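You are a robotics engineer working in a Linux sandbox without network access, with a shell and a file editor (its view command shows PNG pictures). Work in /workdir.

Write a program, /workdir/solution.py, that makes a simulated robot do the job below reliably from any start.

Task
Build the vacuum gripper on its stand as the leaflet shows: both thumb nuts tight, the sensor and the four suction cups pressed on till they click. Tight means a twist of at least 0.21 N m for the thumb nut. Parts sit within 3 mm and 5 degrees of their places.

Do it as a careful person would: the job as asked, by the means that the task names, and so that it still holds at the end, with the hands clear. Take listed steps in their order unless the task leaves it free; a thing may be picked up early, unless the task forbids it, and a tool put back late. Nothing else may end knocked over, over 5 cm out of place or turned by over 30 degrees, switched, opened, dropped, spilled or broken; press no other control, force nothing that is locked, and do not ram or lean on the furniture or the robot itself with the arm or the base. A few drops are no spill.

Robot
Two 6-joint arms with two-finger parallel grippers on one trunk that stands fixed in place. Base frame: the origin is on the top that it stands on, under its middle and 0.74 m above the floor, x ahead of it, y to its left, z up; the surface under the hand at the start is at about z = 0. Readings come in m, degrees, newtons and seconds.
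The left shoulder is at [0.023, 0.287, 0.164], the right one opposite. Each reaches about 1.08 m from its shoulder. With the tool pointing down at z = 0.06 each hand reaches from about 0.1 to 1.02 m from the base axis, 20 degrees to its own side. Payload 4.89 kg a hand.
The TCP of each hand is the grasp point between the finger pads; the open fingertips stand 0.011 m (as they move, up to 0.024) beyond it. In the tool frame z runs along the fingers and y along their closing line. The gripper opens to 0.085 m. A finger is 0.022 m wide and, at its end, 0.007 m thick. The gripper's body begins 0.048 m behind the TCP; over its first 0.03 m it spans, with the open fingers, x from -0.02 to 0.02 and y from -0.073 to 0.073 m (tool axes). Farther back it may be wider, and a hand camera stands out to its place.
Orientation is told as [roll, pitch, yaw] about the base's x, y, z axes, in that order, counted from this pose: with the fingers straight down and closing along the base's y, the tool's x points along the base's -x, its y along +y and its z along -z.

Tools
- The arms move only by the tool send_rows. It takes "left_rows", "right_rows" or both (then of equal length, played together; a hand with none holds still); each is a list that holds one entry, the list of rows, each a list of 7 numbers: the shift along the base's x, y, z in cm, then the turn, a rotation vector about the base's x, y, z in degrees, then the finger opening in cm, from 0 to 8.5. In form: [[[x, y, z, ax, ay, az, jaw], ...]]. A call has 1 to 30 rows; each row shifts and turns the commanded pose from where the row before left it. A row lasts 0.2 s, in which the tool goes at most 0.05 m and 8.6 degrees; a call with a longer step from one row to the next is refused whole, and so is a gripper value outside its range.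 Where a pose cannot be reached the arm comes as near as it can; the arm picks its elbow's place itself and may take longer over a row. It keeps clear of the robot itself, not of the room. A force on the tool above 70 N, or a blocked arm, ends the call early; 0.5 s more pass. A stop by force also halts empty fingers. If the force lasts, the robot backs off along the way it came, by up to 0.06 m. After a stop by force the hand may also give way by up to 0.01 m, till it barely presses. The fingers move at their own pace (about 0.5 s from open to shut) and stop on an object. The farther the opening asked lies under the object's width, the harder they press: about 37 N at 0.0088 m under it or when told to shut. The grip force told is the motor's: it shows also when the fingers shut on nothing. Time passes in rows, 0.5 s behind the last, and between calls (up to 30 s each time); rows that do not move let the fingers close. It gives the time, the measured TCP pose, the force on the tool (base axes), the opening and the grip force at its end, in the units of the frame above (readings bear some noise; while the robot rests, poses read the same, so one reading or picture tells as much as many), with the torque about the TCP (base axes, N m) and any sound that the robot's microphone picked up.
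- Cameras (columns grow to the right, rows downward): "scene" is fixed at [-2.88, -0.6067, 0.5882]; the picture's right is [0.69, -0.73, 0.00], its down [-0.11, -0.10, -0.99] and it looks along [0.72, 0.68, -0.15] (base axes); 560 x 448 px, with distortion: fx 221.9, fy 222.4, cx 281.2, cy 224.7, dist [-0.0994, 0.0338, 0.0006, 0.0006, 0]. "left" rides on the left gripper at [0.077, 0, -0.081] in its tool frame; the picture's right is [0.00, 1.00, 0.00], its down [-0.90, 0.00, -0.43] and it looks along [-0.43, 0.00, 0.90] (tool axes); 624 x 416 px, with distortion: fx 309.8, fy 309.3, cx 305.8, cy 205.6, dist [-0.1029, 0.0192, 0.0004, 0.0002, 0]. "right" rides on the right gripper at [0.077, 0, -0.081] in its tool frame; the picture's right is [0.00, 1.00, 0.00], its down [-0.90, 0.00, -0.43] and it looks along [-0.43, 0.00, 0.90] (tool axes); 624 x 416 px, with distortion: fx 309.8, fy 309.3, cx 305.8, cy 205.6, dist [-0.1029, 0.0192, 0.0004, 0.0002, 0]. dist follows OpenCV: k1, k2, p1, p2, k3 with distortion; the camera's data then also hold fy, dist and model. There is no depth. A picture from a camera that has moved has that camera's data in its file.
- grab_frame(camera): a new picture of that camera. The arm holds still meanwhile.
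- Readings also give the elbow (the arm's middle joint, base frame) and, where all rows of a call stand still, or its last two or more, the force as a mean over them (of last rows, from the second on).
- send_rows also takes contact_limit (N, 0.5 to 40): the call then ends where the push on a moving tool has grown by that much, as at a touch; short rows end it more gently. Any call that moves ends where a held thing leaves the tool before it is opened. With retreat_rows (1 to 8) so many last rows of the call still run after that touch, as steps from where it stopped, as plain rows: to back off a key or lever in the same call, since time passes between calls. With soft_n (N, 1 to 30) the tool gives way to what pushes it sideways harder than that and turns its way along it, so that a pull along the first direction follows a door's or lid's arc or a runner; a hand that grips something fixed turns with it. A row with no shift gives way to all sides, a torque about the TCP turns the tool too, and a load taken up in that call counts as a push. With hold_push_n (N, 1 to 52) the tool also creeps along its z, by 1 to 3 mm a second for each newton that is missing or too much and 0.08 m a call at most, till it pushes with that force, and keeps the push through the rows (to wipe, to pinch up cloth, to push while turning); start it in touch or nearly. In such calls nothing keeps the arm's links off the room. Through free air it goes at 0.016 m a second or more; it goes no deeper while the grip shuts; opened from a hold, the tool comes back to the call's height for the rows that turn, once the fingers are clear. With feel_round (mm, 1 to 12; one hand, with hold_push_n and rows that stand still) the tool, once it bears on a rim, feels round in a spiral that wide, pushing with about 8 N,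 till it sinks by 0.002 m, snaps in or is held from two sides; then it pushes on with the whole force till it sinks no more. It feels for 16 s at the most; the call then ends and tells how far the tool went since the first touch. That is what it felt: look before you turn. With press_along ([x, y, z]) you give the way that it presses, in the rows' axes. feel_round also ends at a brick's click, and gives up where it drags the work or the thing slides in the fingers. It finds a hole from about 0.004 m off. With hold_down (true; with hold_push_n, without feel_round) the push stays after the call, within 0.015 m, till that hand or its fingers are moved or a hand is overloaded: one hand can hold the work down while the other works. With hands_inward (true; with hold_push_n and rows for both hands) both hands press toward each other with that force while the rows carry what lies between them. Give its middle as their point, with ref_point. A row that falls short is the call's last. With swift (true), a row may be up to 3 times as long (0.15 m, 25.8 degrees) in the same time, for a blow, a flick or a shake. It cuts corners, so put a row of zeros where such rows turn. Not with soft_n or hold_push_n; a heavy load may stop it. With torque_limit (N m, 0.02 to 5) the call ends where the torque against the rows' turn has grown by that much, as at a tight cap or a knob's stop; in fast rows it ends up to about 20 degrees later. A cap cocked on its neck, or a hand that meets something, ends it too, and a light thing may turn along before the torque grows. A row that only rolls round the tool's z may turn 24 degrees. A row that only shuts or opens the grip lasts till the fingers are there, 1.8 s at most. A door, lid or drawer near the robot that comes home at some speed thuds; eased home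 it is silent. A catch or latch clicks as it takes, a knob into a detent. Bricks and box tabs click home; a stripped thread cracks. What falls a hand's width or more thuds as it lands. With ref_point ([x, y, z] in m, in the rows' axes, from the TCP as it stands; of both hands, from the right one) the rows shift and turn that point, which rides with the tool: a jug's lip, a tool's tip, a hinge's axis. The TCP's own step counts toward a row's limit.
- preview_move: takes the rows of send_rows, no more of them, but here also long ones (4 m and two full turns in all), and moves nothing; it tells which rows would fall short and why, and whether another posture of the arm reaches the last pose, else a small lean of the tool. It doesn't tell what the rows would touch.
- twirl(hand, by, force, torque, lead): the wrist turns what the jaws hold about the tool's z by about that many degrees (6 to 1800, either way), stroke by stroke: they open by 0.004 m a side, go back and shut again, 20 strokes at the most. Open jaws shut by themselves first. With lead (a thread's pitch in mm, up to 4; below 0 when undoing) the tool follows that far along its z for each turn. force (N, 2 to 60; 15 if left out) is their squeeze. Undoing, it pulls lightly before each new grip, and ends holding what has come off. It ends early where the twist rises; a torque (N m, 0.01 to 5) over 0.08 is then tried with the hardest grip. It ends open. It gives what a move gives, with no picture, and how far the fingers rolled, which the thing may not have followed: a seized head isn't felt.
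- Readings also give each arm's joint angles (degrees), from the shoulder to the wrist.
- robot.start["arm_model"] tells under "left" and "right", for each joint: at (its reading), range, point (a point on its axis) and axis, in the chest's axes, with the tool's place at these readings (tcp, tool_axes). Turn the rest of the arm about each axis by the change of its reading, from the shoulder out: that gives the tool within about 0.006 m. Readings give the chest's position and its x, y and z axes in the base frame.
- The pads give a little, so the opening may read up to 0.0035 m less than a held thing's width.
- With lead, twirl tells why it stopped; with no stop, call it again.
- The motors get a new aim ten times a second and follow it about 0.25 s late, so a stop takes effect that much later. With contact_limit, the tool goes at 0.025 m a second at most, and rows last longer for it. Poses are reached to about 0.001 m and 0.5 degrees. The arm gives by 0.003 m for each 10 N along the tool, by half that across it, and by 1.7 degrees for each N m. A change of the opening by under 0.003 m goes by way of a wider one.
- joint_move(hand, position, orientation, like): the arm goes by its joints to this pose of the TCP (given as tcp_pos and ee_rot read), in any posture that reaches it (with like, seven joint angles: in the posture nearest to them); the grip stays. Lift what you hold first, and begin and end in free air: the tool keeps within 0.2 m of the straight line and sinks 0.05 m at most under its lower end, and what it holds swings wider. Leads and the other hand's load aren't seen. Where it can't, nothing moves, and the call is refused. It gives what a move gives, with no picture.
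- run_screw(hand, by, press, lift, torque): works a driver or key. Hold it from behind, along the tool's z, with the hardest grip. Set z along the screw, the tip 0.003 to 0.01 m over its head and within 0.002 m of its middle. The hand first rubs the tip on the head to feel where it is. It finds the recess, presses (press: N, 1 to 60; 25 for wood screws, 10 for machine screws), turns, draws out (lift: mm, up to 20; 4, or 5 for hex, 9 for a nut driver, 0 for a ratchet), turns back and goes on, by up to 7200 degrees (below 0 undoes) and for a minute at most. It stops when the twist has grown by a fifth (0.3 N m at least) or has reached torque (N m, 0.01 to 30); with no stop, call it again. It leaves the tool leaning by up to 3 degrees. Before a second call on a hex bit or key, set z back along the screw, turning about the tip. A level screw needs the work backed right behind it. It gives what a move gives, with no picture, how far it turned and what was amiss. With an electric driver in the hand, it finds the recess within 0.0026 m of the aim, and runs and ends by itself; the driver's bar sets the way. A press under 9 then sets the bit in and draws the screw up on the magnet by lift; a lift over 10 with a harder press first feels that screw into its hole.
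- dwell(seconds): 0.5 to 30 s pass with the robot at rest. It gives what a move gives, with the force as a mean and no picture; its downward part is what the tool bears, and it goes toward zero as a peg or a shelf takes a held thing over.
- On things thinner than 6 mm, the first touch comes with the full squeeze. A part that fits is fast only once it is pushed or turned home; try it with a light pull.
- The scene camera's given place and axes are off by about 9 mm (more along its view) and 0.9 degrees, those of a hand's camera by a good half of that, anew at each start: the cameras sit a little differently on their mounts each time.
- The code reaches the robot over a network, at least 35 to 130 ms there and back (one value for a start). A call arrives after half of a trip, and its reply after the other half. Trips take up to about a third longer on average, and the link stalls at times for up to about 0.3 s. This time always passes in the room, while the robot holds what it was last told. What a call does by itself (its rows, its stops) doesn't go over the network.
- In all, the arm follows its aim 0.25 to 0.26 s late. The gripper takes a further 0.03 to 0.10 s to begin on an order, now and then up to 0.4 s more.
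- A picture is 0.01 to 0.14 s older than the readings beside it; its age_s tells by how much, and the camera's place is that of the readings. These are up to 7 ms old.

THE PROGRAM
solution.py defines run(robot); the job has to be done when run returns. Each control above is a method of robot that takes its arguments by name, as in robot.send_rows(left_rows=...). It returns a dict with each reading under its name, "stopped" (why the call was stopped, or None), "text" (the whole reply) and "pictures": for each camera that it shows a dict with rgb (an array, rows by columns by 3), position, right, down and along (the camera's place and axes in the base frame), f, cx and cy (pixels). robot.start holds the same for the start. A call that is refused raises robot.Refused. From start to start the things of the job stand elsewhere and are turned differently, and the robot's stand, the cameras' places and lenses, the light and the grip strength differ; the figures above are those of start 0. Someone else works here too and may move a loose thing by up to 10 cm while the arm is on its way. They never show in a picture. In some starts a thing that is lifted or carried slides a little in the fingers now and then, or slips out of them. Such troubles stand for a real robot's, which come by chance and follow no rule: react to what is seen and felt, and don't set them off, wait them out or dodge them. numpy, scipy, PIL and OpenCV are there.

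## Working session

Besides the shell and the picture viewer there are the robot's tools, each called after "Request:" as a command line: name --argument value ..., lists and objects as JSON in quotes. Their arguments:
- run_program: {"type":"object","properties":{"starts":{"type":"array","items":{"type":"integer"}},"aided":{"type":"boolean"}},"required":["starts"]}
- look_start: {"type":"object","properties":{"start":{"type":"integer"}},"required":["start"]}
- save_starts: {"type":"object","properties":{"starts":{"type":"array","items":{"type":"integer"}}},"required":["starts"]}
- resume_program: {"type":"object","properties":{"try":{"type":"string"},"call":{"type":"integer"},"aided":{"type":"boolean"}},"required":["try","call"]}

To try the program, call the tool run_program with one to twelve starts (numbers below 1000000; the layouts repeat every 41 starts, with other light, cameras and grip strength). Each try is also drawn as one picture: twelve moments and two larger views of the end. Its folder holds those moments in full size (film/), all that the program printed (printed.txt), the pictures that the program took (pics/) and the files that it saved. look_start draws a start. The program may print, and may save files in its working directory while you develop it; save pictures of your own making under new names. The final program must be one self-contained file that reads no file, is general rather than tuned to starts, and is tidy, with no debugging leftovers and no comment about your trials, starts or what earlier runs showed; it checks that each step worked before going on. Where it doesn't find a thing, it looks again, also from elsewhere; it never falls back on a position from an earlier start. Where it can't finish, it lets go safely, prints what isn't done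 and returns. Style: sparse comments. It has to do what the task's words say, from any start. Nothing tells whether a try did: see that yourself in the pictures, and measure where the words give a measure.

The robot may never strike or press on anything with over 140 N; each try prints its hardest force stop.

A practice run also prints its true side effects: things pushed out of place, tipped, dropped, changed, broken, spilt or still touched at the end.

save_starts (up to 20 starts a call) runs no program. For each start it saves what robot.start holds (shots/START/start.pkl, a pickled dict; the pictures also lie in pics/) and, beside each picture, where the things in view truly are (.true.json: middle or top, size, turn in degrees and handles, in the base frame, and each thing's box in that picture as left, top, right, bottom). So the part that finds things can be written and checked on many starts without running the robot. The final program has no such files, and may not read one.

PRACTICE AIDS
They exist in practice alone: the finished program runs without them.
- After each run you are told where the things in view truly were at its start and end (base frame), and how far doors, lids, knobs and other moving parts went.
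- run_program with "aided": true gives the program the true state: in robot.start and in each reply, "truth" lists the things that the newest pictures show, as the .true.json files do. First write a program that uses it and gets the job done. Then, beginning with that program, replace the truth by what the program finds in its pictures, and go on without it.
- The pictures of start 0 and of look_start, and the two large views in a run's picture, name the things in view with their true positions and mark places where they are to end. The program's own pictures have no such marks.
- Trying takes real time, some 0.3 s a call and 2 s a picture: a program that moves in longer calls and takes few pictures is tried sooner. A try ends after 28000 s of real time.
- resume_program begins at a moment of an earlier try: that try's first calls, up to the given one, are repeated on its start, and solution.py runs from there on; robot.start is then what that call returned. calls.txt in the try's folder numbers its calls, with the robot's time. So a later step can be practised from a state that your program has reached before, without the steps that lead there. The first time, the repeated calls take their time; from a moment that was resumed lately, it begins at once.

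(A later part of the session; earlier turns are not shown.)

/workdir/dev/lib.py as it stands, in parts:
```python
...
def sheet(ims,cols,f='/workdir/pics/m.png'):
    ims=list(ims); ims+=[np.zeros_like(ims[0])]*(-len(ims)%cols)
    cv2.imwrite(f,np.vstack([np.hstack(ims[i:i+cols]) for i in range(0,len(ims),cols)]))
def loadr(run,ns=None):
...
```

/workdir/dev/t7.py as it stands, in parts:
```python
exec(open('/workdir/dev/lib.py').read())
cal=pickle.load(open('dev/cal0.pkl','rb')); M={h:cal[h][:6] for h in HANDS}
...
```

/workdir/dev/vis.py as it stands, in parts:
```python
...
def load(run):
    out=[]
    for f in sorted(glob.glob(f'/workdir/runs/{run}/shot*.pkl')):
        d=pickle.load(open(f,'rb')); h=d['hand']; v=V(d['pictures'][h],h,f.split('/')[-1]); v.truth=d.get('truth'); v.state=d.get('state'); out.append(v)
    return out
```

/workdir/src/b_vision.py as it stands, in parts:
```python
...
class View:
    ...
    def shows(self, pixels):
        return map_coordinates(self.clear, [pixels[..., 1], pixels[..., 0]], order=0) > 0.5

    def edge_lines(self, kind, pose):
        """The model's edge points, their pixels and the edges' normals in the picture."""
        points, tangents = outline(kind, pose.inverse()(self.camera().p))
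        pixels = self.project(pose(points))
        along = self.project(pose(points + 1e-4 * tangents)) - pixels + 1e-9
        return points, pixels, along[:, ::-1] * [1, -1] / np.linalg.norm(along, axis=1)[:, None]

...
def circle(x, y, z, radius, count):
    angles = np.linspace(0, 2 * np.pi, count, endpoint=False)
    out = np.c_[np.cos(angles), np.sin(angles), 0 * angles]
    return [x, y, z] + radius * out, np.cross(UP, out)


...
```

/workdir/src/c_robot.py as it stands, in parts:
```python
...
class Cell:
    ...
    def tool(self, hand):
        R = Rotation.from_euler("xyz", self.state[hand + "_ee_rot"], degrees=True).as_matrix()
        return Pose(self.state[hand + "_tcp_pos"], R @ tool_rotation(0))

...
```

```bash
cd /workdir && cat src/d_job.py
```

```text
# ---------------------------------------------------------------- the job

LOOKOUTS = [("left", 0.42, 0.42), ("left", 0.28, 0.14), ("left", 0.46, 0.1),
            ("right", 0.46, -0.16), ("right", 0.26, -0.16), ("right", 0.42, -0.5)]
MORE_LOOKOUTS = [("right", 0.25, -0.68), ("right", 0.17, -0.12), ("right", 0.5, -0.35), ("right", 0.3, 0.05),
                 ("left", 0.17, 0.12), ("left", 0.3, -0.15), ("left", 0.25, 0.68), ("left", 0.5, 0.25)]
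CALIBRATION_SHOTS = [(-85, 10, 0.24, 0), (0, 20, 0.27, 0.5), (0, 0, 0.2, 0), (0, 20, 0.27, -0.5),
                     (85, 10, 0.24, 0), (45, 25, 0.34, 0)]
YAWS = np.radians(np.arange(-180, 180, 15))
LIFTS = (0.0, 0.03, 0.06, HOVER)
NUT_TORQUE, NUT_LEAD = 0.3, 1.25


def grip_of(kind, lean=0.0):
    """The tool's pose on a part, in the part's axes."""
    shape = SHAPES[kind]
    R = tool_rotation(0, lean)
    height = max(shape.grip_z, 0.024 * np.cos(lean) + 0.011 * np.sin(lean) + 0.0035)
    return Pose([-0.016 * R[0, 2], 0, height], R)


def grips_on(kind, pose, grip):
    """All poses of the tool that hold a part at this pose in the same way."""
    return [pose @ flat(0, 0, yaw) @ grip for yaw in ((0, np.pi) if kind == "frame" else YAWS)]


class Job(Cell):
    def __init__(self, robot):
        super().__init__(robot)
        self.bare = np.zeros(GRID.shape[:2], bool)
        self.stand = self.frame = self.bias = None
        self.cameras = {hand: self.tool(hand).inverse() @ camera_of(robot.start["pictures"][hand]) for hand in HANDS}

    # ---- looking

    def loose(self, kind):
        return [t for t in self.things if t.kind == kind and t.loose]

    def missing(self):
        return [kind for kind, shape in SHAPES.items() if sum(t.kind == kind for t in self.things) < shape.count]

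    def note(self, view):
        """Brings the list of small things on the table up to date."""
        self.bare |= view.from_above(["table"], 0.0)[0] > 0.5
        for thing in [t for t in self.things if t.loose and t.kind in SHAPES]:
            if view.sample(["table"], circle(*thing.pose.p[:2], 0.012, 0.008, 12)[0])[0].mean() > 0.9:
                if view.camera().p[2] < 0.35 or thing.score > 1:
                    self.things.remove(thing)
        eye = view.camera().p
        for seen in sorted(find_small(view), key=lambda s: s.kind != "rest"):
            others = [b for t in self.things if not t.loose and t.kind != seen.kind or not t.loose and t.kind != "rest"
                      or t.kind == "frame" for b in blocks_of(t.kind, t.pose)] + self.furniture
            foot = seen.pose.p + 0.012 * UP
            if block_distance(foot + np.linspace(0, 0.6, 40)[:, None] * (eye - foot), others).min() < 0.002:
                continue
            score = seen.score - eye[2]
            known = [t for t in self.things if t.kind == seen.kind and (t.loose or t.kind == "rest")
                     and apart(t.pose.p, seen.pose.p) < 0.035]
            if not known:
                self.things.append(Thing(seen.kind, seen.pose, score, seen.kind != "rest"))
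            elif score > known[0].score:
                known[0].pose, known[0].score = seen.pose, score

    def look_from(self, hand, x, y, z=0.42):
        poses = [Pose([x, y, z], tool_rotation(yaw, 0.4)) for yaw in np.radians([0, 30, -30, 60, -60, 90, -90])]
        for pose in poses:
            for stance in self.stances([hand], [pose], OPEN, self.blocks(), margin=0.03):
                self.go(stance, jaw=OPEN)
                return [self.look(hand)]
        return []

    def survey(self):
        for hand in HANDS:
            self.shift(hand, max(0.42 - self.tool(hand).p[2], 0), jaw=OPEN)
        views = []
        for spots in (LOOKOUTS, MORE_LOOKOUTS):
            views += [view for spot in spots for view in self.look_from(*spot)]
            stand, leaflet = find_stand(views), find_leaflet(views)
            if stand.score > 0.7 and leaflet.score > 0.65:
                break
        if stand.score <= 0.7:
            raise Trouble("the stand is not in sight")
        self.furniture = find_bins(views) + (blocks_of("leaflet", leaflet.pose) if leaflet.score > 0.5 else [])
        self.stand = Thing("stand", stand.pose, loose=False)
        self.things.append(self.stand)
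        nearest = min(views, key=lambda view: apart(view.camera().p, stand.pose.p))
        self.stand.pose = locate(nearest, "stand", stand.pose, 0.018, np.radians(np.arange(0, 180, 5)))[0]
        for hand in HANDS[::-1]:
            self.attempt(f"calibrating the {hand} camera", self.calibrate_camera, hand)
        self.take_stock(views)

    def take_stock(self, views):
        if self.frame is None:
            frame = find_frame(views)
            if frame.score > 0.5:
                self.things = [t for t in self.things if t.kind != "frame"] + [Thing("frame", frame.pose)]
        for view in views:
            self.note(view)

    def search(self, kind):
        """Looks from further places until a loose part of this kind is known."""
        for spot in LOOKOUTS[::-1] + MORE_LOOKOUTS:
            if self.loose(kind):
                return
            self.take_stock(self.look_from(*spot))
        if not self.loose(kind):
            raise Trouble(f"no loose {kind} is in sight")

    def views_of(self, hand, point, shots):
        """Pictures of a point, for each (turn from the easiest yaw, lean, distance, place across the picture)."""
        arm, views = self.arms[hand], []
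        easy = np.arctan2(*(point - arm.base)[1::-1]) - 0.3 * arm.mirror[1]
        for yaw, lean, distance, across in shots:
            for extra in (0, 0.4, -0.4, 0.8, -0.8):
                R = tool_rotation(easy + np.radians(yaw) + extra, np.radians(lean))
                aim = self.cameras[hand](distance * np.array([across, -0.12, 1]))
                stances = self.stances([hand], [Pose(point - R @ aim, R)], OPEN, self.blocks(), margin=0.015)
                if stances:
                    self.go(stances[0], jaw=OPEN)
                    self.follow(hand, [], rest=1)
                    views.append(self.look(hand))
                    break
        return views

    def calibrate_camera(self, hand):
        views = self.views_of(hand, self.stand.pose.p + DISC_TOP * UP, CALIBRATION_SHOTS)
        self.mounts[hand][:] = 0
        fits = [(view, *locate(view, "stand", self.stand.pose, 0.022, np.radians([-4, 0, 4]))) for view in views]
        fits = [fit for fit in fits if fit[2] > 0.3]
        if len(fits) < 3:
            raise Trouble("too few clear views of the stand")
        pose, support = calibrate([fit[0] for fit in fits], [fit[1] for fit in fits], "stand")
        LOG("calibrated", hand, len(fits), pose.p, np.degrees(pose.yaw), support, self.mounts[hand])
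        if support < 0.6:
            raise Trouble("the views of the stand disagree")
        if self.stand.score:
            pose = pose.stepped(pose.step_to(self.stand.pose) / 2)
        self.stand.pose, self.stand.score = pose, support

    # ---- picking up and putting down

    def grasps(self, thing, hands, blocks, leans=(0.0,)):
        stances = []
        for lean in leans:
            grip = grip_of(thing.kind, lean)
            stances += self.stances(hands, grips_on(thing.kind, thing.pose, grip), SHAPES[thing.kind].opening,
                                    blocks, LIFTS, Thing(thing.kind, grip.inverse()))
        return sorted(stances, key=lambda stance: stance.cost)

    def placings(self, hands, load, seat, blocks=None):
        """The stances in which a hand with this load sets it on a seat."""
        return self.stances(hands, grips_on(load.kind, seat, load.pose.inverse()), SHAPES[load.kind].opening,
                            blocks or self.blocks(), LIFTS, load)

    def measure(self, hand, thing, spread):
        """Looks at a loose part from above; gives how far it lies from where it was thought to be."""
        view = self.look(hand)
        before = thing.pose
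        self.note(view)
        if thing not in self.things:
            raise Trouble(f"the {thing.kind} is no longer where it was")
        turns = np.radians([-6, -3, 0, 3, 6]) if thing.kind == "frame" and spread > 0.01 else (0.0,)
        pose, support = locate(view, thing.kind, thing.pose, spread, turns)
        LOG("measure", thing.kind, before.p, pose.p, round(support, 2))
        if support < 0.5:
            self.things.remove(thing)
            self.take_stock([view])
            raise Trouble(f"the {thing.kind} does not look as it should")
        thing.pose, thing.score = pose, 2.0
        return apart(before.p, pose.p)

    def pick(self, thing, hands, leans=(0.0,)):
        shape = SHAPES[thing.kind]
        stance = None
        for _ in range(3):
            grip = stance and thing.pose.inverse() @ stance.pose
            stances = self.grasps(thing, hands, self.blocks(thing), leans)
            if not stances:
                raise Trouble(f"the {thing.kind} cannot be reached")
            stance = stances[0]
            grip = thing.pose.inverse() @ stance.pose
            self.go(stance, HOVER, OPEN if thing.kind == "frame" else shape.opening)
            self.measure(stance.hand, thing, 0.014)
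            stances = self.stances([stance.hand], [thing.pose @ grip], shape.opening, self.blocks(thing), LIFTS)
            if stances and stances[0].park is stance.park:
                break
        else:
            raise Trouble(f"no room for the fingers round the {thing.kind}")
        hand = stance.hand
        self.misses.append((hand, stance.pose))
        above = (thing.pose @ grip).backed(0.055)
        self.expect(hand, above, self.line(hand, above, jaw=shape.opening, rest=2))
        if self.measure(hand, thing, 0.005) > 0.004:
            raise Trouble(f"the {thing.kind} has moved")
        goal = thing.pose @ grip
        self.expect(hand, goal.backed(0.04), self.line(hand, goal.backed(0.04)))
        self.expect(hand, goal, self.line(hand, goal, 0.005, rest=1, contact_limit=6))
        self.set_jaws(hand, 0)
        if abs(self.width(hand) - shape.width) > 0.004:
            self.things.remove(thing)
            raise Trouble(f"the fingers did not close on the {thing.kind}")
        held = self.tool(hand).inverse() @ thing.pose
        held.p[1] = 0
        self.things.remove(thing)
        self.loads[hand] = Thing(thing.kind, held)
        self.misses.pop()
        LOG("picked", thing.kind, hand, self.width(hand), held.p)
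        self.bias = self.inspect(hand, held)[0].inverse() @ held
        self.expect(hand, goal.backed(HOVER), self.line(hand, goal.backed(HOVER), 0.02))
        return hand

    def inspect(self, hand, guess):
        """Measures how the held part sits between the fingers."""
        load = Thing(self.loads[hand].kind, guess)
        view = copy(self.look(hand, at_load=True))
        view.given = self.tool(hand).inverse() @ view.given
        pose, support = refine([view], load.kind, load.pose, (0.01, 0.001, 0.01, 0, 0.1, 0), (8, 4, 2, 1.5))
        LOG("inspect", load.kind, (load.pose.step_to(pose) * [1e3, 1e3, 1e3, 57, 57, 57]).round(2), round(support, 2))
        return pose, support

    def let_go(self, hand, loose):
        load = self.loads[hand]
        pose = self.tool(hand) @ load.pose
        self.loads[hand] = None
        self.set_jaws(hand, SHAPES[load.kind].opening)
        thing = Thing(load.kind, flat(*pose.p[:2], pose.yaw, 0 if loose else pose.p[2]), loose=loose)
        self.things.append(thing)
        return thing

    def withdraw(self, hand):
        start = self.tool(hand)
        self.follow(hand, [start.backed(d) for d in (0.005, 0.012, 0.022, 0.035, 0.05, 0.07, 0.095, HOVER)])

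    def keep_free(self):
        """The frame where it is or will be mounted."""
        return self.frame or Thing("frame", self.stand.pose.raised(DISC_TOP), loose=False)

    def free_spots(self, kind, near):
        radius = SHAPES[kind].radius
        blocked = self.blocks(extra=[Thing("frame", flat(*self.stand.pose.p[:2], self.stand.pose.yaw))])[1:]
        bare = mean_over(self.bare.astype(np.float32), kernel(lambda x, y: np.hypot(x, y) < radius + 0.03, radius + 0.03))
        spots = GRID[::8, ::8][bare[::8, ::8] > 0.97]
        spots = spots[block_distance(np.c_[spots, np.full(len(spots), 0.01)], blocked) > radius + 0.045]
        spots = [s for s in spots if s[0] > 0.17 and abs(s[1]) < 0.6
                 and min(apart(s, arm.base) for arm in self.arms.values()) > 0.29]
        return sorted(spots, key=lambda spot: apart(spot, near))

    def put_down(self, hand, takers=HANDS):
        """Sets the held part on a free spot of the table from which one of the takers can have it."""
        load = self.loads[hand]
        here = self.tool(hand) @ load.pose
        for spot in self.free_spots(load.kind, here.p)[:60]:
            seat = flat(*spot, here.yaw)
            stances = self.placings([hand], load, seat)
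            if stances and self.grasps(Thing(load.kind, seat), takers, self.blocks(extra=[self.keep_free()])):
                break
        else:
            raise Trouble(f"no free spot for the {load.kind}")
        self.go(stances[0], HOVER)
        self.expect(hand, stances[0].pose.raised(0.012), self.line(hand, stances[0].pose.raised(0.012), rest=1))
        self.shift(hand, -0.016, 0.0015, contact_limit=4)
        self.let_go(hand, loose=True)
        self.withdraw(hand)

    def move_aside(self, thing, takers):
        self.put_down(self.pick(thing, HANDS, np.radians([0, 20, -20, 32, -32, 44])), takers)

    def make_room(self):
        """Moves the parts away that the mounted frame would cover."""
        shadow = blocks_of("frame", flat(*self.stand.pose.p[:2], self.stand.pose.yaw))
        for thing in [t for t in self.things if t.loose and t.kind != "frame"]:
            if block_distance(thing.pose.p + 0.01 * UP, shadow) < SHAPES[thing.kind].radius + 0.022:
                self.move_aside(thing, HANDS)
                return self.make_room()

    def fetch(self, kind, seat):
        """Gets a part into a hand that can set it on the seat."""
        for hand in HANDS:
            if self.loads[hand]:
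                return hand
        self.search(kind)
        takers = [hand for hand in HANDS if self.placings([hand], Thing(kind, grip_of(kind).inverse()), seat)]
        if not takers:
            raise Trouble(f"the place of the {kind} is out of reach")
        for _ in range(2):
            choices = [(stances[0].cost, i) for i, thing in enumerate(self.loose(kind))
                       for stances in [self.grasps(thing, takers, self.blocks(thing))] if stances]
            if choices:
                return self.pick(self.loose(kind)[min(choices)[1]], takers)
            self.move_aside(self.loose(kind)[self.random.integers(len(self.loose(kind)))], takers)
        raise Trouble(f"the {kind} cannot be reached")

    # ---- fitting

    def bring(self, hand, seat, entry):
        """Holds the part just over the place where it enters, entry above its seat; gives the seated tool pose."""
        load = self.loads[hand]
        stances = self.placings([hand], load, seat)
        if not stances:
            self.put_down(hand)
            raise Trouble(f"the {hand} hand cannot reach the place of the {load.kind}")
        stance = stances[0]
        self.go(stance, 0.08)
        self.expect(hand, stance.pose.raised(entry + 0.015), self.line(hand, stance.pose.raised(entry + 0.015), rest=1))
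        self.inspect(hand, load.pose @ self.bias.inverse())
        goal = stance.pose.shifted(OFFSET(load.kind))
        self.settle(hand, goal.raised(entry + 0.003))
        return goal

    def lower(self, hand, goal, force, beyond=0.004):
        """Goes down until the push has grown by the force; gives how high over the goal it ends."""
        self.shift(hand, goal.p[2] - beyond - self.tool(hand).p[2], 0.001, contact_limit=force)
        LOG("lower", (goal.step_to(self.tool(hand)) * [1e3, 1e3, 1e3, 57, 57, 57]).round(1), self.state[hand + "_wrist_force"], self.state["stopped"], self.sounds[-2:])
        return self.tool(hand).p[2] - goal.p[2]

    def mount_frame(self):
        self.make_room()
        seat = self.stand.pose.raised(DISC_TOP)
        hand = self.fetch("frame", seat)
        goal = self.bring(hand, seat, STUD_TOP - DISC_TOP)
        if self.lower(hand, goal, 12) > 0.003:
            raise Trouble("the frame did not go over the studs")
        self.frame = self.let_go(hand, loose=False)
        self.frame.pose = seat
        self.withdraw(hand)

    def screw_nut(self, x):
        seat = (self.stand.pose @ flat(x, 0)).raised(DISC_TOP + BAR_TOP)
        hand = self.fetch("nut", seat)
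        goal = self.bring(hand, seat, STUD_TOP - DISC_TOP - BAR_TOP)
        self.lower(hand, goal, 5)
        self.loads[hand] = None
        for _ in range(6):
            stopped = self.call("twirl", hand=hand, by=720, force=15, torque=NUT_TORQUE, lead=NUT_LEAD)
            LOG("twirl", stopped, self.state["fingers rolled"], (goal.step_to(self.tool(hand)) * [1e3, 1e3, 1e3, 57, 57, 57]).round(1))
            if stopped:
                break
        self.things.append(Thing("nut", seat, loose=False))
        self.jaws[hand] = SHAPES["nut"].opening
        self.withdraw(hand)

    def measure_frame(self):
        hand = min(HANDS, key=lambda h: abs(self.joints(h) - PARKS[0]).max() < 0.1)
        views = self.views_of(hand, self.frame.pose.p + BAR_TOP * UP, [(-50, 15, 0.26, 0), (50, 15, 0.26, 0)])
        pose, support = refine(views, "frame", self.frame.pose, FLAT, (4, 2, 1.5))
        LOG("frame", self.frame.pose.step_to(pose), support)
        self.frame.pose = pose

    def press_on(self, kind, x, y, z, entry):
        seat = self.frame.pose @ flat(x, y, z=z)
        hand = self.fetch(kind, seat)
        goal = self.bring(hand, seat, entry - z)
        self.lower(hand, goal, 6)
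        self.lower(hand, goal, 10, 0.008)
        self.let_go(hand, loose=False)
        self.withdraw(hand)

    # ---- the whole

    def recover(self):
        for hand in HANDS:
            if self.tool(hand).p[2] < 0.16:
                if not self.loads[hand] and self.jaws[hand] == 0:
                    self.set_jaws(hand, 0.066)
                self.shift(hand, 0.17 - self.tool(hand).p[2], 0.015)

    def attempt(self, name, step, *arguments, tries=3):
        for _ in range(tries):
            try:
                step(*arguments)
                LOG("DONE", name, self.state["time_s"])
                return
            except Trouble as trouble:
                print(f"{name}: {trouble}")
                LOG("TROUBLE", name, trouble)
                self.recover()
        raise Trouble(f"{name} failed")

    def build(self):
        self.survey()
        LOG([(t.kind, t.pose.p[:2].round(3).tolist()) for t in self.things])
        self.attempt("mounting the frame", self.mount_frame)
        for x in (-STUD_X, STUD_X):
            self.attempt("screwing on a thumb nut", self.screw_nut, x)
        self.attempt("measuring the frame", self.measure_frame)
        self.attempt("pressing in the sensor", self.press_on, "sensor", 0, 0, BAR_TOP, SOCKET_TOP)
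        for x, y in BARBS:
            self.attempt("pressing on a suction cup", self.press_on, "cup", x, y, 0.022, BARB_TOP)


def run(robot):
    job = Job(robot)
    try:
        job.build()
        print("The vacuum gripper is built.")
    except Trouble as trouble:
        print("Not finished:", trouble)
    for hand in HANDS:
        job.park(hand, PARKS[0])
```

```bash
cd /workdir && for f in dbg.py mk.sh lg.sh lib.py mock.py lay.py am.py x.py t5.py mont.py; do echo "=== $f"; cat dev/$f; done; ls runs; ls runs/018_start0 | head -30; ls shots
```

```text
=== dbg.py


import pickle
np.set_printoptions(precision=4, suppress=True, linewidth=200)
_log = open('log.txt', 'w')
_n = [0, 0]
def LOG(*a): print(f'[{_n[0]}]', *a, file=_log, flush=True)
def OFFSET(kind): return np.zeros(3)
_call, _look = Cell.call, Cell.look
def call(self, control, **k):
    _n[0] += 1
    try:
        return _call(self, control, **k)
    finally:
        if self.state.get('heard') or (self.state['stopped'] and 'contact_limit' not in k and control != 'twirl'):
            LOG('  !', self.state.get('heard'), self.state['stopped'])
def look(self, hand, *a, **k):
    grab = self.robot.grab_frame
    got = {}
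    class R:
        Refused = self.robot.Refused
        def grab_frame(_, **kk):
            got.update(grab(**kk)); return got
    real, self.robot = self.robot, R()
    try: v = _look(self, hand, *a, **k)
    finally: self.robot = real
    _n[0] += 1
    pic = {k: x for k, x in got['pictures'][hand].items() if k != 'rgb'}
    pickle.dump(dict(pic=pic, hand=hand, mount=self.mounts[hand].copy(), truth=got.get('truth'),
                     state={k: x for k, x in self.state.items() if k not in ('pictures', 'truth')},
                     load=self.loads[hand] and (self.loads[hand].kind, self.loads[hand].pose.p, self.loads[hand].pose.R)),
                open(f'v{_n[0]:03d}.pkl', 'wb'))
    return v
Cell.call, Cell.look = call, look
_expect = Cell.expect
def expect(self, hand, goal, stopped):
    try: _expect(self, hand, goal, stopped)
    except Trouble:
        LOG('  miss', (self.tool(hand).step_to(goal) * [1e3, 1e3, 1e3, 57, 57, 57]).round(1), goal.p, self.state[hand + '_joint angles'], self.state[self.other(hand) + '_joint angles'], self.state[hand + '_wrist_force'],
            [l for l in self.state['text'].split('\n') if not l.startswith(('left_', 'right_', 'chest', 'time'))]); raise
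Cell.expect = expect
=== mk.sh
cd /workdir; cat src/*.py dev/dbg.py "$@" > solution.py; python3 -m py_compile solution.py && wc -l solution.py
=== lg.sh
sed -E 's/stopped in row ([0-9]+).*as far along as the tool got/ROW\1/; s/  +/ /g; s/\[ /[/g' "$@" | cut -c1-${W:-200}
=== lib.py
import pickle,glob,json,time
exec(open('/workdir/src/a_geom.py').read()+open('/workdir/src/b_vision.py').read())
np.set_printoptions(precision=4,suppress=True,linewidth=200)
S0=pickle.load(open('/workdir/shots/0/start.pkl','rb'))
ARMS={h:Arm(h,S0) for h in HANDS}
def jq(st,h): return np.radians(np.delete(st[h+'_joint angles'],2))
def rballs(st):
    b=[ARMS[h].balls(jq(st,h),gripper_balls(max(st[h+'_gripper_width'],0))) for h in HANDS]
    return np.vstack([x[0][0] for x in b]+[MAST[:,:3]]),np.concatenate([x[1] for x in b]+[MAST[:,3]])
def loadv(run,mounts=None):
    mounts=mounts or {h:np.zeros(6) for h in HANDS}; out=[]
    for f in sorted(glob.glob(f'/workdir/runs/{run}/shot*.pkl')):
        d=pickle.load(open(f,'rb')); h=d['hand']; v=View(d['pictures'][h],mounts[h],rballs(d['state'])); v.hand=h; v.truth=d.get('truth'); v.state=d['state']; out.append(v)
    return out
def paint(v):
    im=v.rgb.astype(np.uint8).copy(); c=v.colours
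    o=np.zeros_like(im)
    for n,col in(('table',(60,90,120)),('grey',(150,150,150)),('paper',(255,255,255)),('green',(0,255,0)),('orange',(255,160,0)),('red',(255,0,0)),('blue',(0,0,255))): o[c[n]>0.5]=col
    o[c['clear']<0.5]=im[c['clear']<0.5]//2+np.array([60,0,60],np.uint8)
    return o[...,::-1].copy()
def draw(v,kind,pose,half=40,sc=5):
    X,px,_=v.edge_lines(kind,pose); c=px.mean(0)
    M=np.array([[sc,0,-sc*(c[0]-half)],[0,sc,-sc*(c[1]-half)]]); im=cv2.warpAffine(v.rgb[...,::-1].astype(np.uint8),M,(int(2*half*sc),)*2,flags=cv2.INTER_CUBIC)
    for q in px: cv2.circle(im,tuple(np.round(M@[*q,1]).astype(int).tolist()),1,(255,0,255),-1)
    return im[::-1,::-1].copy()
def sheet(ims,cols,f='/workdir/pics/m.png'):
    ims=list(ims); ims+=[np.zeros_like(ims[0])]*(-len(ims)%cols)
    cv2.imwrite(f,np.vstack([np.hstack(ims[i:i+cols]) for i in range(0,len(ims),cols)]))
def loadr(run,ns=None):
    out=[]
    pics=sorted((p for p in glob.glob(f'/workdir/runs/{run}/pics/*.png') if '/000_' not in p),key=lambda p:int(p.split('/')[-1].split('_')[0])); fs=sorted(glob.glob(f'/workdir/runs/{run}/v*.pkl'))
    for f,png in zip(fs,pics[-len(fs):]):
        n=int(f[-7:-4])
        if ns is not None and n not in ns: continue
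        d=pickle.load(open(f,'rb')); h=d['hand']
        pic=dict(d['pic'],rgb=cv2.imread(png)[...,::-1])
        v=View(pic,d['mount'],rballs(d['state'])); v.hand=h; v.truth=d['truth']; v.state=d['state']; v.n=n; v.load=d['load'] and (d['load'][0],Pose(*d['load'][1:]))
        v.tool=Pose(v.state[h+'_tcp_pos'],Rotation.from_euler('xyz',v.state[h+'_ee_rot'],degrees=True).as_matrix()@tool_rotation(0)); out.append(v)
    return out
=== mock.py
import pickle,glob,json,time
exec(''.join(open(f).read() for f in sorted(glob.glob('/workdir/src/*.py'))))
np.set_printoptions(precision=3,suppress=True,linewidth=200)
class Mock:
    class Refused(Exception): pass
    def __init__(s,n=0):
        s.start=pickle.load(open(f'/workdir/shots/{n}/start.pkl','rb')); s.st={k:v for k,v in s.start.items() if k!='pictures'}; s.st['stopped']=None
        s.arms={h:Arm(h,s.start) for h in HANDS}; s.rows=0; s.calls=0; s.hold={h:0 for h in HANDS}
    def send_rows(s,**k):
        s.st=dict(s.st); s.calls+=1
        for h in HANDS:
            if h+'_rows' not in k: continue
            P=Pose(s.st[h+'_tcp_pos'],Rotation.from_euler('xyz',s.st[h+'_ee_rot'],degrees=True).as_matrix()@tool_rotation(0))
            for r in k[h+'_rows'][0]:
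                assert np.linalg.norm(r[:3])<=5 and np.linalg.norm(r[3:6])<=8.6,r
                P=P.stepped(np.r_[np.array(r[:3])/100,np.radians(r[3:6])]); s.rows+=1
            lim=s.arms[h].limits; s.arms[h].limits=lim+np.radians([-4,4]); q=s.arms[h].solve(P); s.arms[h].limits=lim; assert q is not None
            s.st[h+'_tcp_pos']=P.p.tolist(); s.st[h+'_ee_rot']=Rotation.from_matrix(P.R@tool_rotation(0)).as_euler('xyz',degrees=True).tolist()
            s.st[h+'_joint angles']=np.insert(np.degrees(q),2,0).tolist(); s.st[h+'_gripper_width']=max(r[6]/100,s.hold[h])
        return s.st
=== lay.py
import json,glob,pickle,numpy as np
for s in range(20):
    T={}
    for f in glob.glob(f'shots/{s}/pics/*.true.json'):
        for t in json.load(open(f))['things']: T[(t['name'],tuple(t['centre']))]=t
    for f in glob.glob(f'runs/010_start{s}/shot*.pkl'):
        for t in pickle.load(open(f,'rb'))['truth']: T[(t['name'],tuple(t['centre']))]=t
    o=[]
    for (n,c),t in sorted(T.items()):
        k={'gripper frame':'F','carton sensor':'S','suction cup':'c','thumb nut':'n','leaflet':'L','parts bin':'B','sensor rest':'st'}[n]
        if k=='st': c=(c[0]-0.105,c[1]+0.26)
        o.append(f"{k}{c[0]*100:.0f},{c[1]*100:.0f}"+(f"@{t['yaw']:.0f}" if k in('F','L') else ''))
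    print(s,' '.join(o))
=== am.py
ARM_MODEL = {'left': {'at': [15.35, 6.66, 0.0, 93.26, 99.95, 89.98, 15.37], 'range': [[-170.0, 170.0], [-95.0, 112.0], [0.0, 0.0], [2.0, 164.0], [-66.0, 273.0], [-170.0, 170.0], [-175.0, 175.0]], 'point': [[0.06, 0.42, 0.0], [0.0235, 0.2869, 0.0], [0.0235, 0.2869, 0.0], [0.1057, 0.4002, 0.4222], [0.4781, 0.2979, 0.3546], [0.4444, 0.1755, 0.3546], [0.5409, 0.149, 0.2547]], 'axis': [[0.0, 0.0, -1.0], [0.2648, 0.9643, 0.0], [0.0, 0.0, 0.0], [0.2648, 0.9643, 0.0], [-0.2648, -0.9643, 0.0], [0.9643, -0.2648, 0.0005], [-0.0004, 0.0004, 1.0]], 'slides': [False, False, False, False, False, False, False], 'tcp': [0.541, 0.1489, 0.1126], 'tool_axes': [[-1.0, -0.0002, -0.0004], [-0.0002, 1.0, -0.0004], [0.0004, -0.0004, -1.0]]}, 'right': {'at': [3.08, 9.73, 0.0, 91.25, 100.98, 90.0, 3.08], 'range': [[-170.0, 170.0], [-95.0, 112.0], [0.0, 0.0], [2.0, 164.0], [-66.0, 273.0], [-170.0, 170.0], [-175.0, 175.0]], 'point': [[0.06, -0.42, 0.0], [0.0526, -0.2822, 0.0], [0.0526, -0.2822, 0.0], [0.1313, -0.4091, 0.4189], [0.5156, -0.3884, 0.3442], [0.5088, -0.2616, 0.3442], [0.6086, -0.2562, 0.2442]], 'axis': [[0.0, 0.0, 1.0], [-0.0538, 0.9986, 0.0], [0.0, 0.0, 0.0], [-0.0538, 0.9986, 0.0], [0.0538, -0.9986, 0.0], [-0.9986, -0.0538, 0.0], [0.0, 0.0, -1.0]], 'slides': [False, False, False, False, False, False, False], 'tcp': [0.6086, -0.2562, 0.1022], 'tool_axes': [[-1.0, 0.0, 0.0], [0.0, 1.0, 0.0], [0.0, 0.0, -1.0]]}}
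=== x.py

def touch(j,h,goal,entry,off,force):
    g=goal.shifted([off[0]/1e3,off[1]/1e3,0]); j.settle(h,g.raised(entry+0.002)); j.follow(h,[],rest=3); f0=np.array(j.state[h+'_wrist_force'])
    j.shift(h,-(entry+0.005),0.001,contact_limit=force); st=j.state['stopped']; j.follow(h,[],rest=3)
    LOG('off',off,'->',(goal.step_to(j.tool(h))*1e3)[:3].round(1),'F',(j.state[h+'_wrist_force']-f0).round(1),bool(st))
def feel(j,h,goal,n=10):
    j.follow(h,[],rest=3,hold_push_n=n,feel_round=4)
    LOG('   feel ->',(goal.step_to(j.tool(h))*1e3)[:3].round(1),j.state[h+'_wrist_force'],j.state['stopped'],[l for l in j.state['text'].split('\n') if not l.startswith(('left_', 'right_', 'chest', 'time')) and 'joints allow' not in l])
def run(robot):
    robot.start['arm_model']=ARM_MODEL
    robot.start['pictures']={h:robot.grab_frame(camera=h)['pictures'][h] for h in HANDS}
    j=Job(robot); h='left'; j.jaws[h]=0
    t=j.tool(h); goal=Pose([0.2452,0.1003,0.062+0.0297],t.R); LOG(t.p)
    for off in [(0,0),(1,0),(2,0),(0,2),(3,0),(-2,0)]:
        touch(j,h,goal,0.008,off,5)
        if off in[(0,0),(3,0),(-2,0)]: feel(j,h,goal)
        j.shift(h,0.008,0.002)
=== t5.py
exec(open('/workdir/dev/mock.py').read())
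import re,collections
out=pickle.load(open('runs/014_start0/self.pkl','rb')); c=Cell(Mock())
print([o[4][:420] for o in out if 'short' in o[4]][0])
def parts(h,q,w,oq):
    ce,r=c.arms[h].balls(q,c.tool_balls(w)); ce=ce[0]; res={}
    oc,orr=c.body(c.other(h),oq)
    for n,(A,ra,B,rb,o) in dict(own=(ce[22:],r[22:],ce[:10],r[:10],22),mast=(ce[3:],r[3:],MAST[:,:3],MAST[:,3],3),other=(ce[3:],r[3:],oc,orr,3)).items():
        D=np.linalg.norm(A[:,None]-B,axis=-1)-ra[:,None]-rb; i,j=np.unravel_index(D.argmin(),D.shape); res[n]=(round(D.min()*1000),int(i+o),int(j))
    k=min(res,key=lambda k:res[k][0]); return k,res[k]
for lo,hi in((0,90),(90,160),(160,210)):
    ok=[];bad=[]
    for h,path,w,oq,t in out[lo:hi]:
        m=re.search(r'row (\d+) \(([^)]*)\)',t)
        if not m: ok.append(parts(h,path[-1],w,oq)); continue
        i=int(m.group(1))-1; k,v=parts(h,path[i],w,oq); bad.append((v[0],k[0],v[1],v[2],i,re.sub(r'.*meet ','',m.group(2))[-12:]))
    print('OK',sorted(v[0] for k,v in ok)); print('BAD',sorted(bad)[::-1][:22],len(bad))
print()
L=[]
for h,path,w,oq,t in out[:160]:
    ce,r=c.arms[h].balls(path[-1],c.tool_balls(w)); ce=ce[0]
    D=np.linalg.norm(ce[20:27,None]-ce[:10],axis=-1)-r[20:27,None]-r[:10]
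    L.append((round(D[2].min()*1000),round(np.degrees(path[-1][2])),round(D[:2].min()*1000),'BAD' if 'short' in t else ''))
print(sorted(L)[:20]); print(sorted(L,key=lambda x:-x[1])[:12])
for h,path,w,oq,t in out[160:]:
    if 'short' in t: print(np.degrees(path[-1]).round(),c.arms[h].pose(path[-1]).p,t[26:120])
print([np.degrees(o[1][-1][2]).round() for o in out[160:] if 'short' not in o[4]])
print('----')
for h,path,w,oq,t in out[160:]:
    m=re.search(r'\(row (\d+): the arm would meet (.{12})',t); i=int(m.group(1))-1 if m else -1
    ce,r=c.arms[h].balls(path[i],c.tool_balls(w)); ce=ce[0]; oc,orr=c.body('right',oq)
    D=np.linalg.norm(ce[:,None]-oc,axis=-1)-r[:,None]-orr; M=np.linalg.norm(ce[:,None]-MAST[:,:3],axis=-1)-r[:,None]-MAST[:,3]
    f=lambda D:(round(D.min()*1000),*map(int,np.unravel_index(D.argmin(),D.shape)))
    if m or D[:27].min()<0.06 or M[:27].min()<0.06: print(m.group(2) if m else 'ok','arm-other',f(D[:27]),'grip-other',f(D[27:]),'arm-mast',f(M[:27]))
=== mont.py
import sys,cv2,numpy as np
# mont.py out cols scale rot files...
out,cols,sc,rot=sys.argv[1],int(sys.argv[2]),float(sys.argv[3]),int(sys.argv[4])
ims=[cv2.imread(f) for f in sys.argv[5:]]
ims=[cv2.resize(i[::-1,::-1] if rot else i,None,fx=sc,fy=sc,interpolation=cv2.INTER_CUBIC if sc>1 else cv2.INTER_AREA) for i in ims]
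h=max(i.shape[0] for i in ims);w=max(i.shape[1] for i in ims)
rows=(len(ims)+cols-1)//cols
M=np.zeros((rows*h,cols*w,3),np.uint8)
for k,i in enumerate(ims):
    i=i.copy(); cv2.putText(i,'/'.join(sys.argv[5+k].split('/')[-3:]).replace('/pics','')[-34:],(3,12),0,0.4,(0,255,255),1)
    M[k//cols*h:k//cols*h+i.shape[0],k%cols*w:k%cols*w+i.shape[1]]=i
cv2.imwrite(out,M)
002_start1
003_start0
004_start0
005_start0
006_start0
007_start0
008_start0
009_start0
010_start1
010_start10
010_start11
010_start12
010_start2
010_start3
010_start4
010_start5
010_start6
010_start7
010_start8
010_start9
011_start0
012_start0
013_start0
014_start0
015_start0
016_start0
017_start0
018_start0
019_start0
calls.txt
film
film.png
log.txt
pics
printed.txt
solution.py
v005.pkl
v007.pkl
v009.pkl
v012.pkl
v014.pkl
v016.pkl
v017.pkl
v020.pkl
v023.pkl
v026.pkl
v029.pkl
v033.pkl
v034.pkl
v040.pkl
v043.pkl
v046.pkl
v049.pkl
v052.pkl
v055.pkl
v057.pkl
v062.pkl
v072.pkl
v074.pkl
0
1
10
11
12
13
14
15
16
17
18
19
2
3
4
5
6
7
8
9
```

View /workdir/start0/pics/000_scene.png

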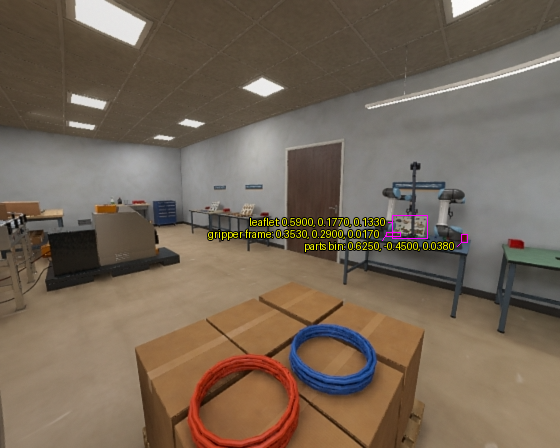

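View /workdir/start0/pics/000_left.png

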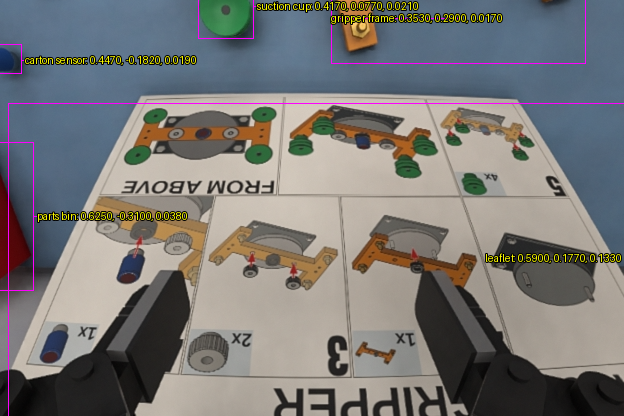

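View /workdir/runs/018_start0/film.png

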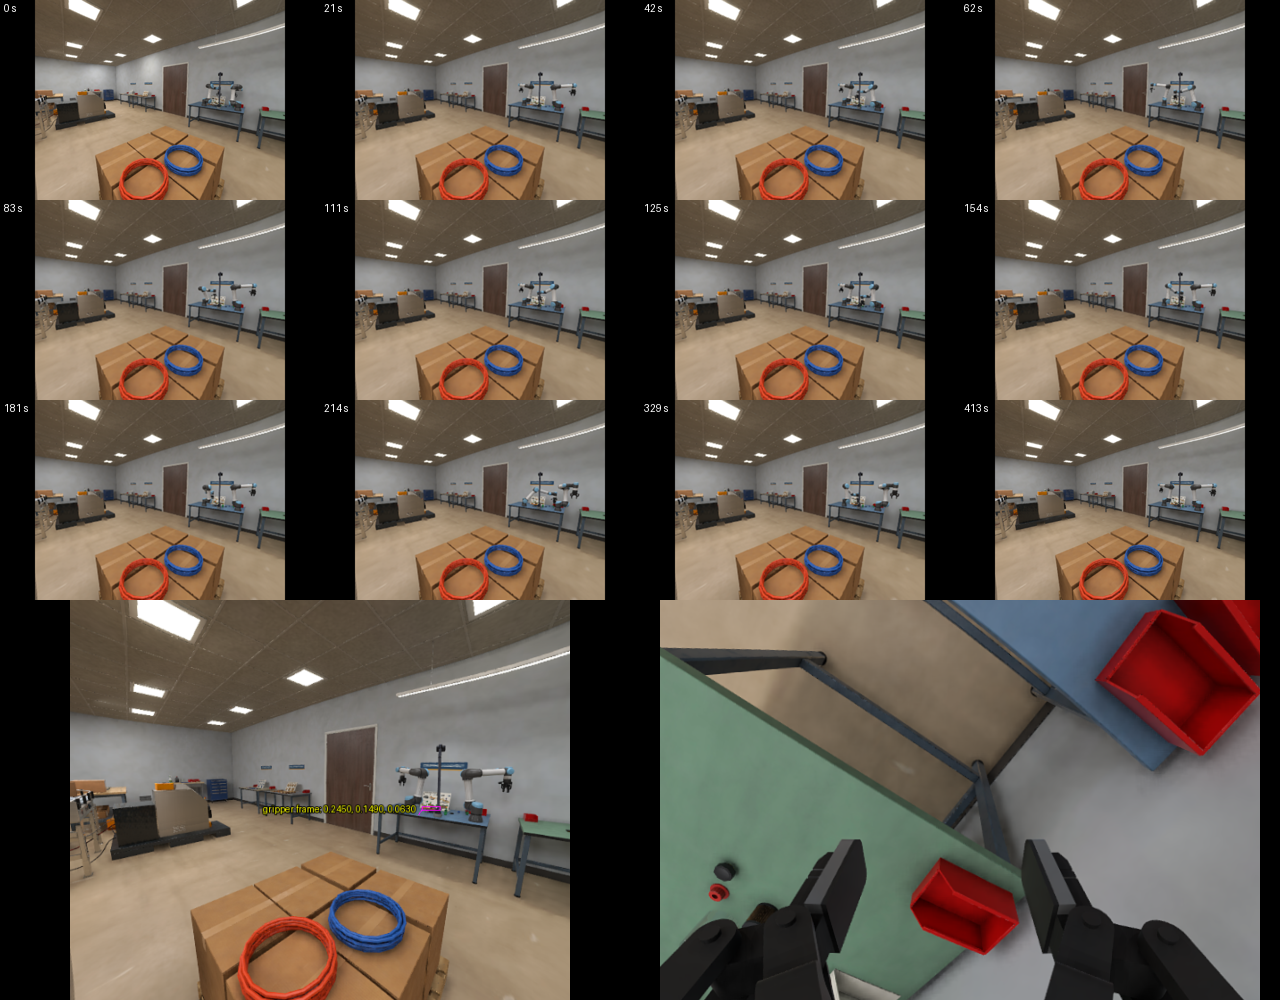

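```bash
cd /workdir && python3 dev/lay.py; W=170 sh dev/lg.sh runs/018_start0/log.txt | head -50; python3 - <<'E'
import json,glob
for t in json.load(open(glob.glob('shots/0/pics/*left*.true.json')[0]))['things']: print(t)
E
```

```text
0 S45,-18 F35,29@106 L59,18@-90 B62,-45 B62,-31 c42,8 c44,-29
1 S30,-13 F34,28@87 L63,12@-83 B68,-60 B68,-46 st30,0 c6,-22 c18,-5 c29,-46 c42,-16 n20,-36 n20,-21
2 S46,-4 F29,45@51 L59,17@-89 B68,-36 st30,10 c17,-28 c28,-8 c44,10 c48,-10 n19,2 n38,-25
3 S35,-14 F28,29@8 L55,11@-90 B62,-60 B62,-46 st24,0 c9,-5 c16,-28 c27,-52 c35,-41 n18,-14 n37,-2
4 S22,-46 F28,28@12 L61,-7@-81 B68,-46 st30,0 c17,-30 c35,-11 c37,13 c43,-0 n24,-36 n45,-33
5 S36,-42 F28,30@-12 L64,0@-86 B68,-41 st30,5 c15,6 c24,-19 c25,-33 c41,12 n20,-10 n36,-12
6 S29,-39 F24,24@-15 L66,13@-90 B68,-60 B68,-46 st30,0 c15,1 c38,-33 c40,-14 c48,-14 n18,-11 n29,-15
7 S37,-11 F27,16@120 L54,2@-86 B68,-70 B68,-56 st30,-10 c14,-6 c31,-37 c36,-60 c48,-25 n19,-21 n24,-28
8 S31,-30 F23,19@-28 L67,-6@-92 B68,-70 B68,-56 st30,-10 c15,-28 c15,-13 c31,-44 c42,-20 n24,-21 n44,-10
9 S46,-5 F39,41@-18 L66,15@-88 st30,15 c21,-16 c34,-2 c45,20 c48,10 n21,-30 n34,-26
10 S39,-30 F27,10@-144 L61,-23@-88 B68,-66 st30,-20 c25,-70 c36,-38 c39,-9 c50,-53 n11,-21 n31,-47
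11 S2,-13 F37,34@-130 L64,5@-93 B68,-50 B68,-36 st30,10 c16,5 c19,13 c20,-29 c42,7 n20,-3 n29,-20
12 S5,-29 F12,21@-179 L42,12@-90 B52,-60 B52,-46 st15,0 c16,-15 c22,-37 c30,-19 c40,-23 n4,-19 n11,-22
13 S19,24 F34,56@127 L61,28@-80 B68,-40 B68,-26 st30,20 c7,16 c9,-24 c18,-16 c34,-17 n8,-10 n13,-4
14 S33,-16 F36,20@-22 L64,10@-98 B68,-55 B68,-41 st30,5 c31,-41 c46,-9 n42,1
15 S39,8 F33,36@-139 L62,4@-80 B68,-50 B68,-36 st30,10 c22,-32 c25,-5 c40,-6 c42,-30 n29,-21 n32,-7
16 S49,-29 F14,17@2 L61,1@-100 B68,-70 B68,-56 st30,-10 c39,-47 n43,-20
17 F32,52@60 L52,-1@-95 B62,-36 c36,-35
18 F40,43@163 L56,8@-87 B68,-36 st30,10 c34,-5 c39,-31
19 S34,-9 F40,38@98 L65,21@-87 B68,-31 st30,15 c22,-28 c39,-18 c41,12 n23,-14 n37,-2
[33] calibrated right 5 [0.2452 0.1507 0. ] 89.47261073899284 0.9021739130434783 [0.0039 0.0025 0.0007 -0.0014 0.004 0.0088]
[33] DONE calibrating the right camera 60.1
[52] calibrated left 5 [0.2452 0.1502 0. ] 88.7807341334041 0.8617021276595744 [0.0012 0.0007 0.0037 0.0122 -0.0003 0.0188]
[52] DONE calibrating the left camera 93.1
[52] [('stand', [0.245, 0.15]), ('frame', [0.356, 0.29]), ('rest', [0.35, -0.109]), ('cup', [0.186, 0.013]), ('cup', [0.335, 0.026]), ('cup', [0.416, 0.076]), ('nut', [0.
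[55] measure cup [0.1859 0.0129 0. ] [0.1903 0.0149 0. ] 0.74
[57] measure cup [0.1903 0.0149 0. ] [0.1901 0.0152 0. ] 0.63
[61] picked cup right 0.0451 [-0.0074 0. 0.035 ]
[62] inspect cup [5.62 -0.16 -0.13 0. 6.03 -0. ] 0.88
[72] measure cup [0.3355 0.0265 0. ] [0.3388 0.0271 0. ] 0.71
[74] measure cup [0.3388 0.0271 0. ] [0.3385 0.0269 0. ] 0.86
[78] picked cup left 0.0448 [0.0003 0. 0.0354]
[79] inspect cup [2.06 -0.54 -1.57 -0. 2.47 0. ] 0.86
[88] measure frame [0.356 0.29 0. ] [0.3528 0.2902 0. ] 0.82
[90] measure frame [0.3528 0.2902 0. ] [0.352 0.2896 0. ] 0.85
[97] picked frame left 0.034 [0.0004 0. 0.028 ]
[98] inspect frame [0.38 -0.42 -0.46 -0. 0.21 -0. ] 0.23
[102] inspect frame [-0.11 0.24 0.11 -0. 0.13 0. ] 0.2
[109] lower [-0.9 -0.7 -0.1 -0. -0.2 0.3] [0.3, 0.1, -3.0] ROW30 ['', '']
[112] DONE mounting the frame 202.2
[115] measure nut [0.2643 -0.3098 0. ] [0.2655 -0.3087 0. ] 0.79
[117] measure nut [0.2655 -0.3087 0. ] [0.2651 -0.3089 0. ] 0.89
[120] picked nut left 0.0302 [-0.0002 0. 0.0297]
[121] inspect nut [1.64 -0.41 -2.27 -0. 1.61 0. ] 0.96
[125] inspect nut [-1.13 -0.19 0.89 0. -1.12 0. ] 0.9
[127] lower [0.4 0.3 8.1 -0. -0.3 -0.1] [3.8, -2.3, -1.0] ROW6 ['', '']
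[128] twirl None 720.0 [0.1 -0.7 5.1 0.9 -0.8 -0.1]
[129] twirl None 720.0 [0.3 -0.8 2.7 0.7 -1. -0.2]
[130] twirl None 720.0 [0.1 -0.6 0.6 1. -1.4 -0.2]
[131] twirl the twist at the wrist rose to the torque asked for 21.0 [0.4 -0.8 0.5 1.4 -0.7 -31.4]
[133] DONE screwing on a thumb nut 392.9
[133] TROUBLE screwing on a thumb nut the nut cannot be reached
[133] TROUBLE screwing on a thumb nut the nut cannot be reached
[133] TROUBLE screwing on a thumb nut the nut cannot be reached
{'name': 'gripper frame', 'centre': [0.353, 0.29, 0.017], 'size': [0.24, 0.14, 0.034], 'yaw': 106.0, 'tilt': 0, 'foot_top_z': [0.0, 0.034], 'box': [331, -23, 585, 63]}
{'name': 'carton sensor', 'centre': [0.447, -0.182, 0.019], 'size': [0.025, 0.025, 0.038], 'yaw': 107.0, 'tilt': 0, 'foot_top_z': [0.0, 0.038], 'box': [-17, 44, 21, 73]}
{'name': 'suction cup', 'centre': [0.442, -0.288, 0.021], 'size': [0.046, 0.046, 0.042], 'yaw': -164.0, 'tilt': 0, 'foot_top_z': [0.0, 0.042]}
{'name': 'suction cup', 'centre': [0.417, 0.077, 0.021], 'size': [0.046, 0.046, 0.042], 'yaw': -119.0, 'tilt': 0, 'foot_top_z': [0.0, 0.042], 'box': [198, -20, 253, 38]}
{'name': 'leaflet', 'centre': [0.59, 0.177, 0.133], 'size': [0.42, 0.193, 0.265], 'yaw': -90.0, 'tilt': 0, 'foot_top_z': [0.0, 0.265], 'box': [8, 103, 631, 419]}
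{'name': 'parts bin', 'centre': [0.625, -0.31, 0.038], 'size': [0.112, 0.17, 0.075], 'yaw': -92.0, 'tilt': 0, 'foot_top_z': [0.0, 0.075], 'box': [-20, 142, 33, 290]}
{'name': 'parts bin', 'centre': [0.625, -0.45, 0.038], 'size': [0.112, 0.17, 0.075], 'yaw': -87.0, 'tilt': 0, 'foot_top_z': [0.0, 0.075]}
```

```bash
cd /workdir && for d in runs/010_start*; do echo $d $(stat -c %y $d/solution.py | cut -c12-19) $(ls -t --time-style=+%T -l $d/shot*.pkl | awk '{print $6}' | sed -n '1p;$p') $(stat -c %y $d/film.png | cut -c12-19); done; cut -c1-160 runs/018_start0/calls.txt | sed -n '1,5p;96,136p'; nproc; free -g | head -2
```

```text
runs/010_start1 16:53:26 16:53:45 16:53:33 00:00:00
runs/010_start10 16:53:29 16:53:48 16:53:36 00:00:00
runs/010_start11 16:53:49 16:54:05 16:53:54 00:00:00
runs/010_start12 16:53:46 16:54:02 16:53:52 00:00:00
runs/010_start2 16:53:27 16:53:45 16:53:33 00:00:00
runs/010_start3 16:53:49 16:54:05 16:53:55 00:00:00
runs/010_start4 16:53:45 16:54:00 16:53:50 00:00:00
runs/010_start5 16:53:08 16:53:27 16:53:14 00:00:00
runs/010_start6 16:53:10 16:53:29 16:53:16 00:00:00
runs/010_start7 16:53:30 16:53:48 16:53:36 00:00:00
runs/010_start8 16:53:08 16:53:26 16:53:14 00:00:00
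runs/010_start9 16:53:08 16:53:28 16:53:16 00:00:00
1 1.8 s send_rows
2 3.8 s send_rows
3 7.9 s send_rows
4 10.7 s send_rows
5 10.8 s grab_frame
96 177.2 s send_rows
97 178.7 s send_rows
98 178.7 s grab_frame
99 180.7 s send_rows
100 182.8 s send_rows
101 183.9 s send_rows
102 184.2 s grab_frame
103 185.6 s send_rows
104 186.7 s send_rows
105 187.9 s send_rows
106 189.1 s send_rows
107 190.3 s send_rows
108 191.5 s send_rows
109 198.4 s send_rows
110 199.4 s send_rows
111 201.0 s send_rows
112 202.2 s send_rows
113 209.3 s send_rows
114 213.5 s send_rows
115 213.6 s grab_frame
116 215.4 s send_rows
117 215.5 s grab_frame
118 216.8 s send_rows
119 219.2 s send_rows
120 220.2 s send_rows
121 220.2 s grab_frame
122 222.1 s send_rows
123 225.8 s send_rows
124 227.2 s send_rows
125 227.3 s grab_frame
126 228.6 s send_rows
127 230.4 s send_rows
128 278.8 s twirl
129 328.6 s twirl
130 378.6 s twirl
131 390.2 s twirl
132 391.8 s send_rows
133 392.9 s send_rows
134 407.2 s send_rows
135 412.6 s send_rows
2
               total        used        free      shared  buff/cache   available
Mem:               3           0           3           0           0           3
```

```bash
cd /workdir && python3 - <<'E'
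exec(open('dev/lib.py').read())
vs=loadr('018_start0',[62,79,98,102,121,125])
ims=[]
for v in vs:
    im=v.rgb[...,::-1].astype(np.uint8).copy()
    X,px,_=v.edge_lines(v.load[0],v.tool@v.load[1])
    for q,s in zip(px,v.shows(px)): cv2.circle(im,tuple(np.round(q).astype(int).tolist()),1,(255,0,255) if s else (0,255,255),-1)
    ims.append(im)
sheet(ims,2)
E
```

```text
(no output)
```

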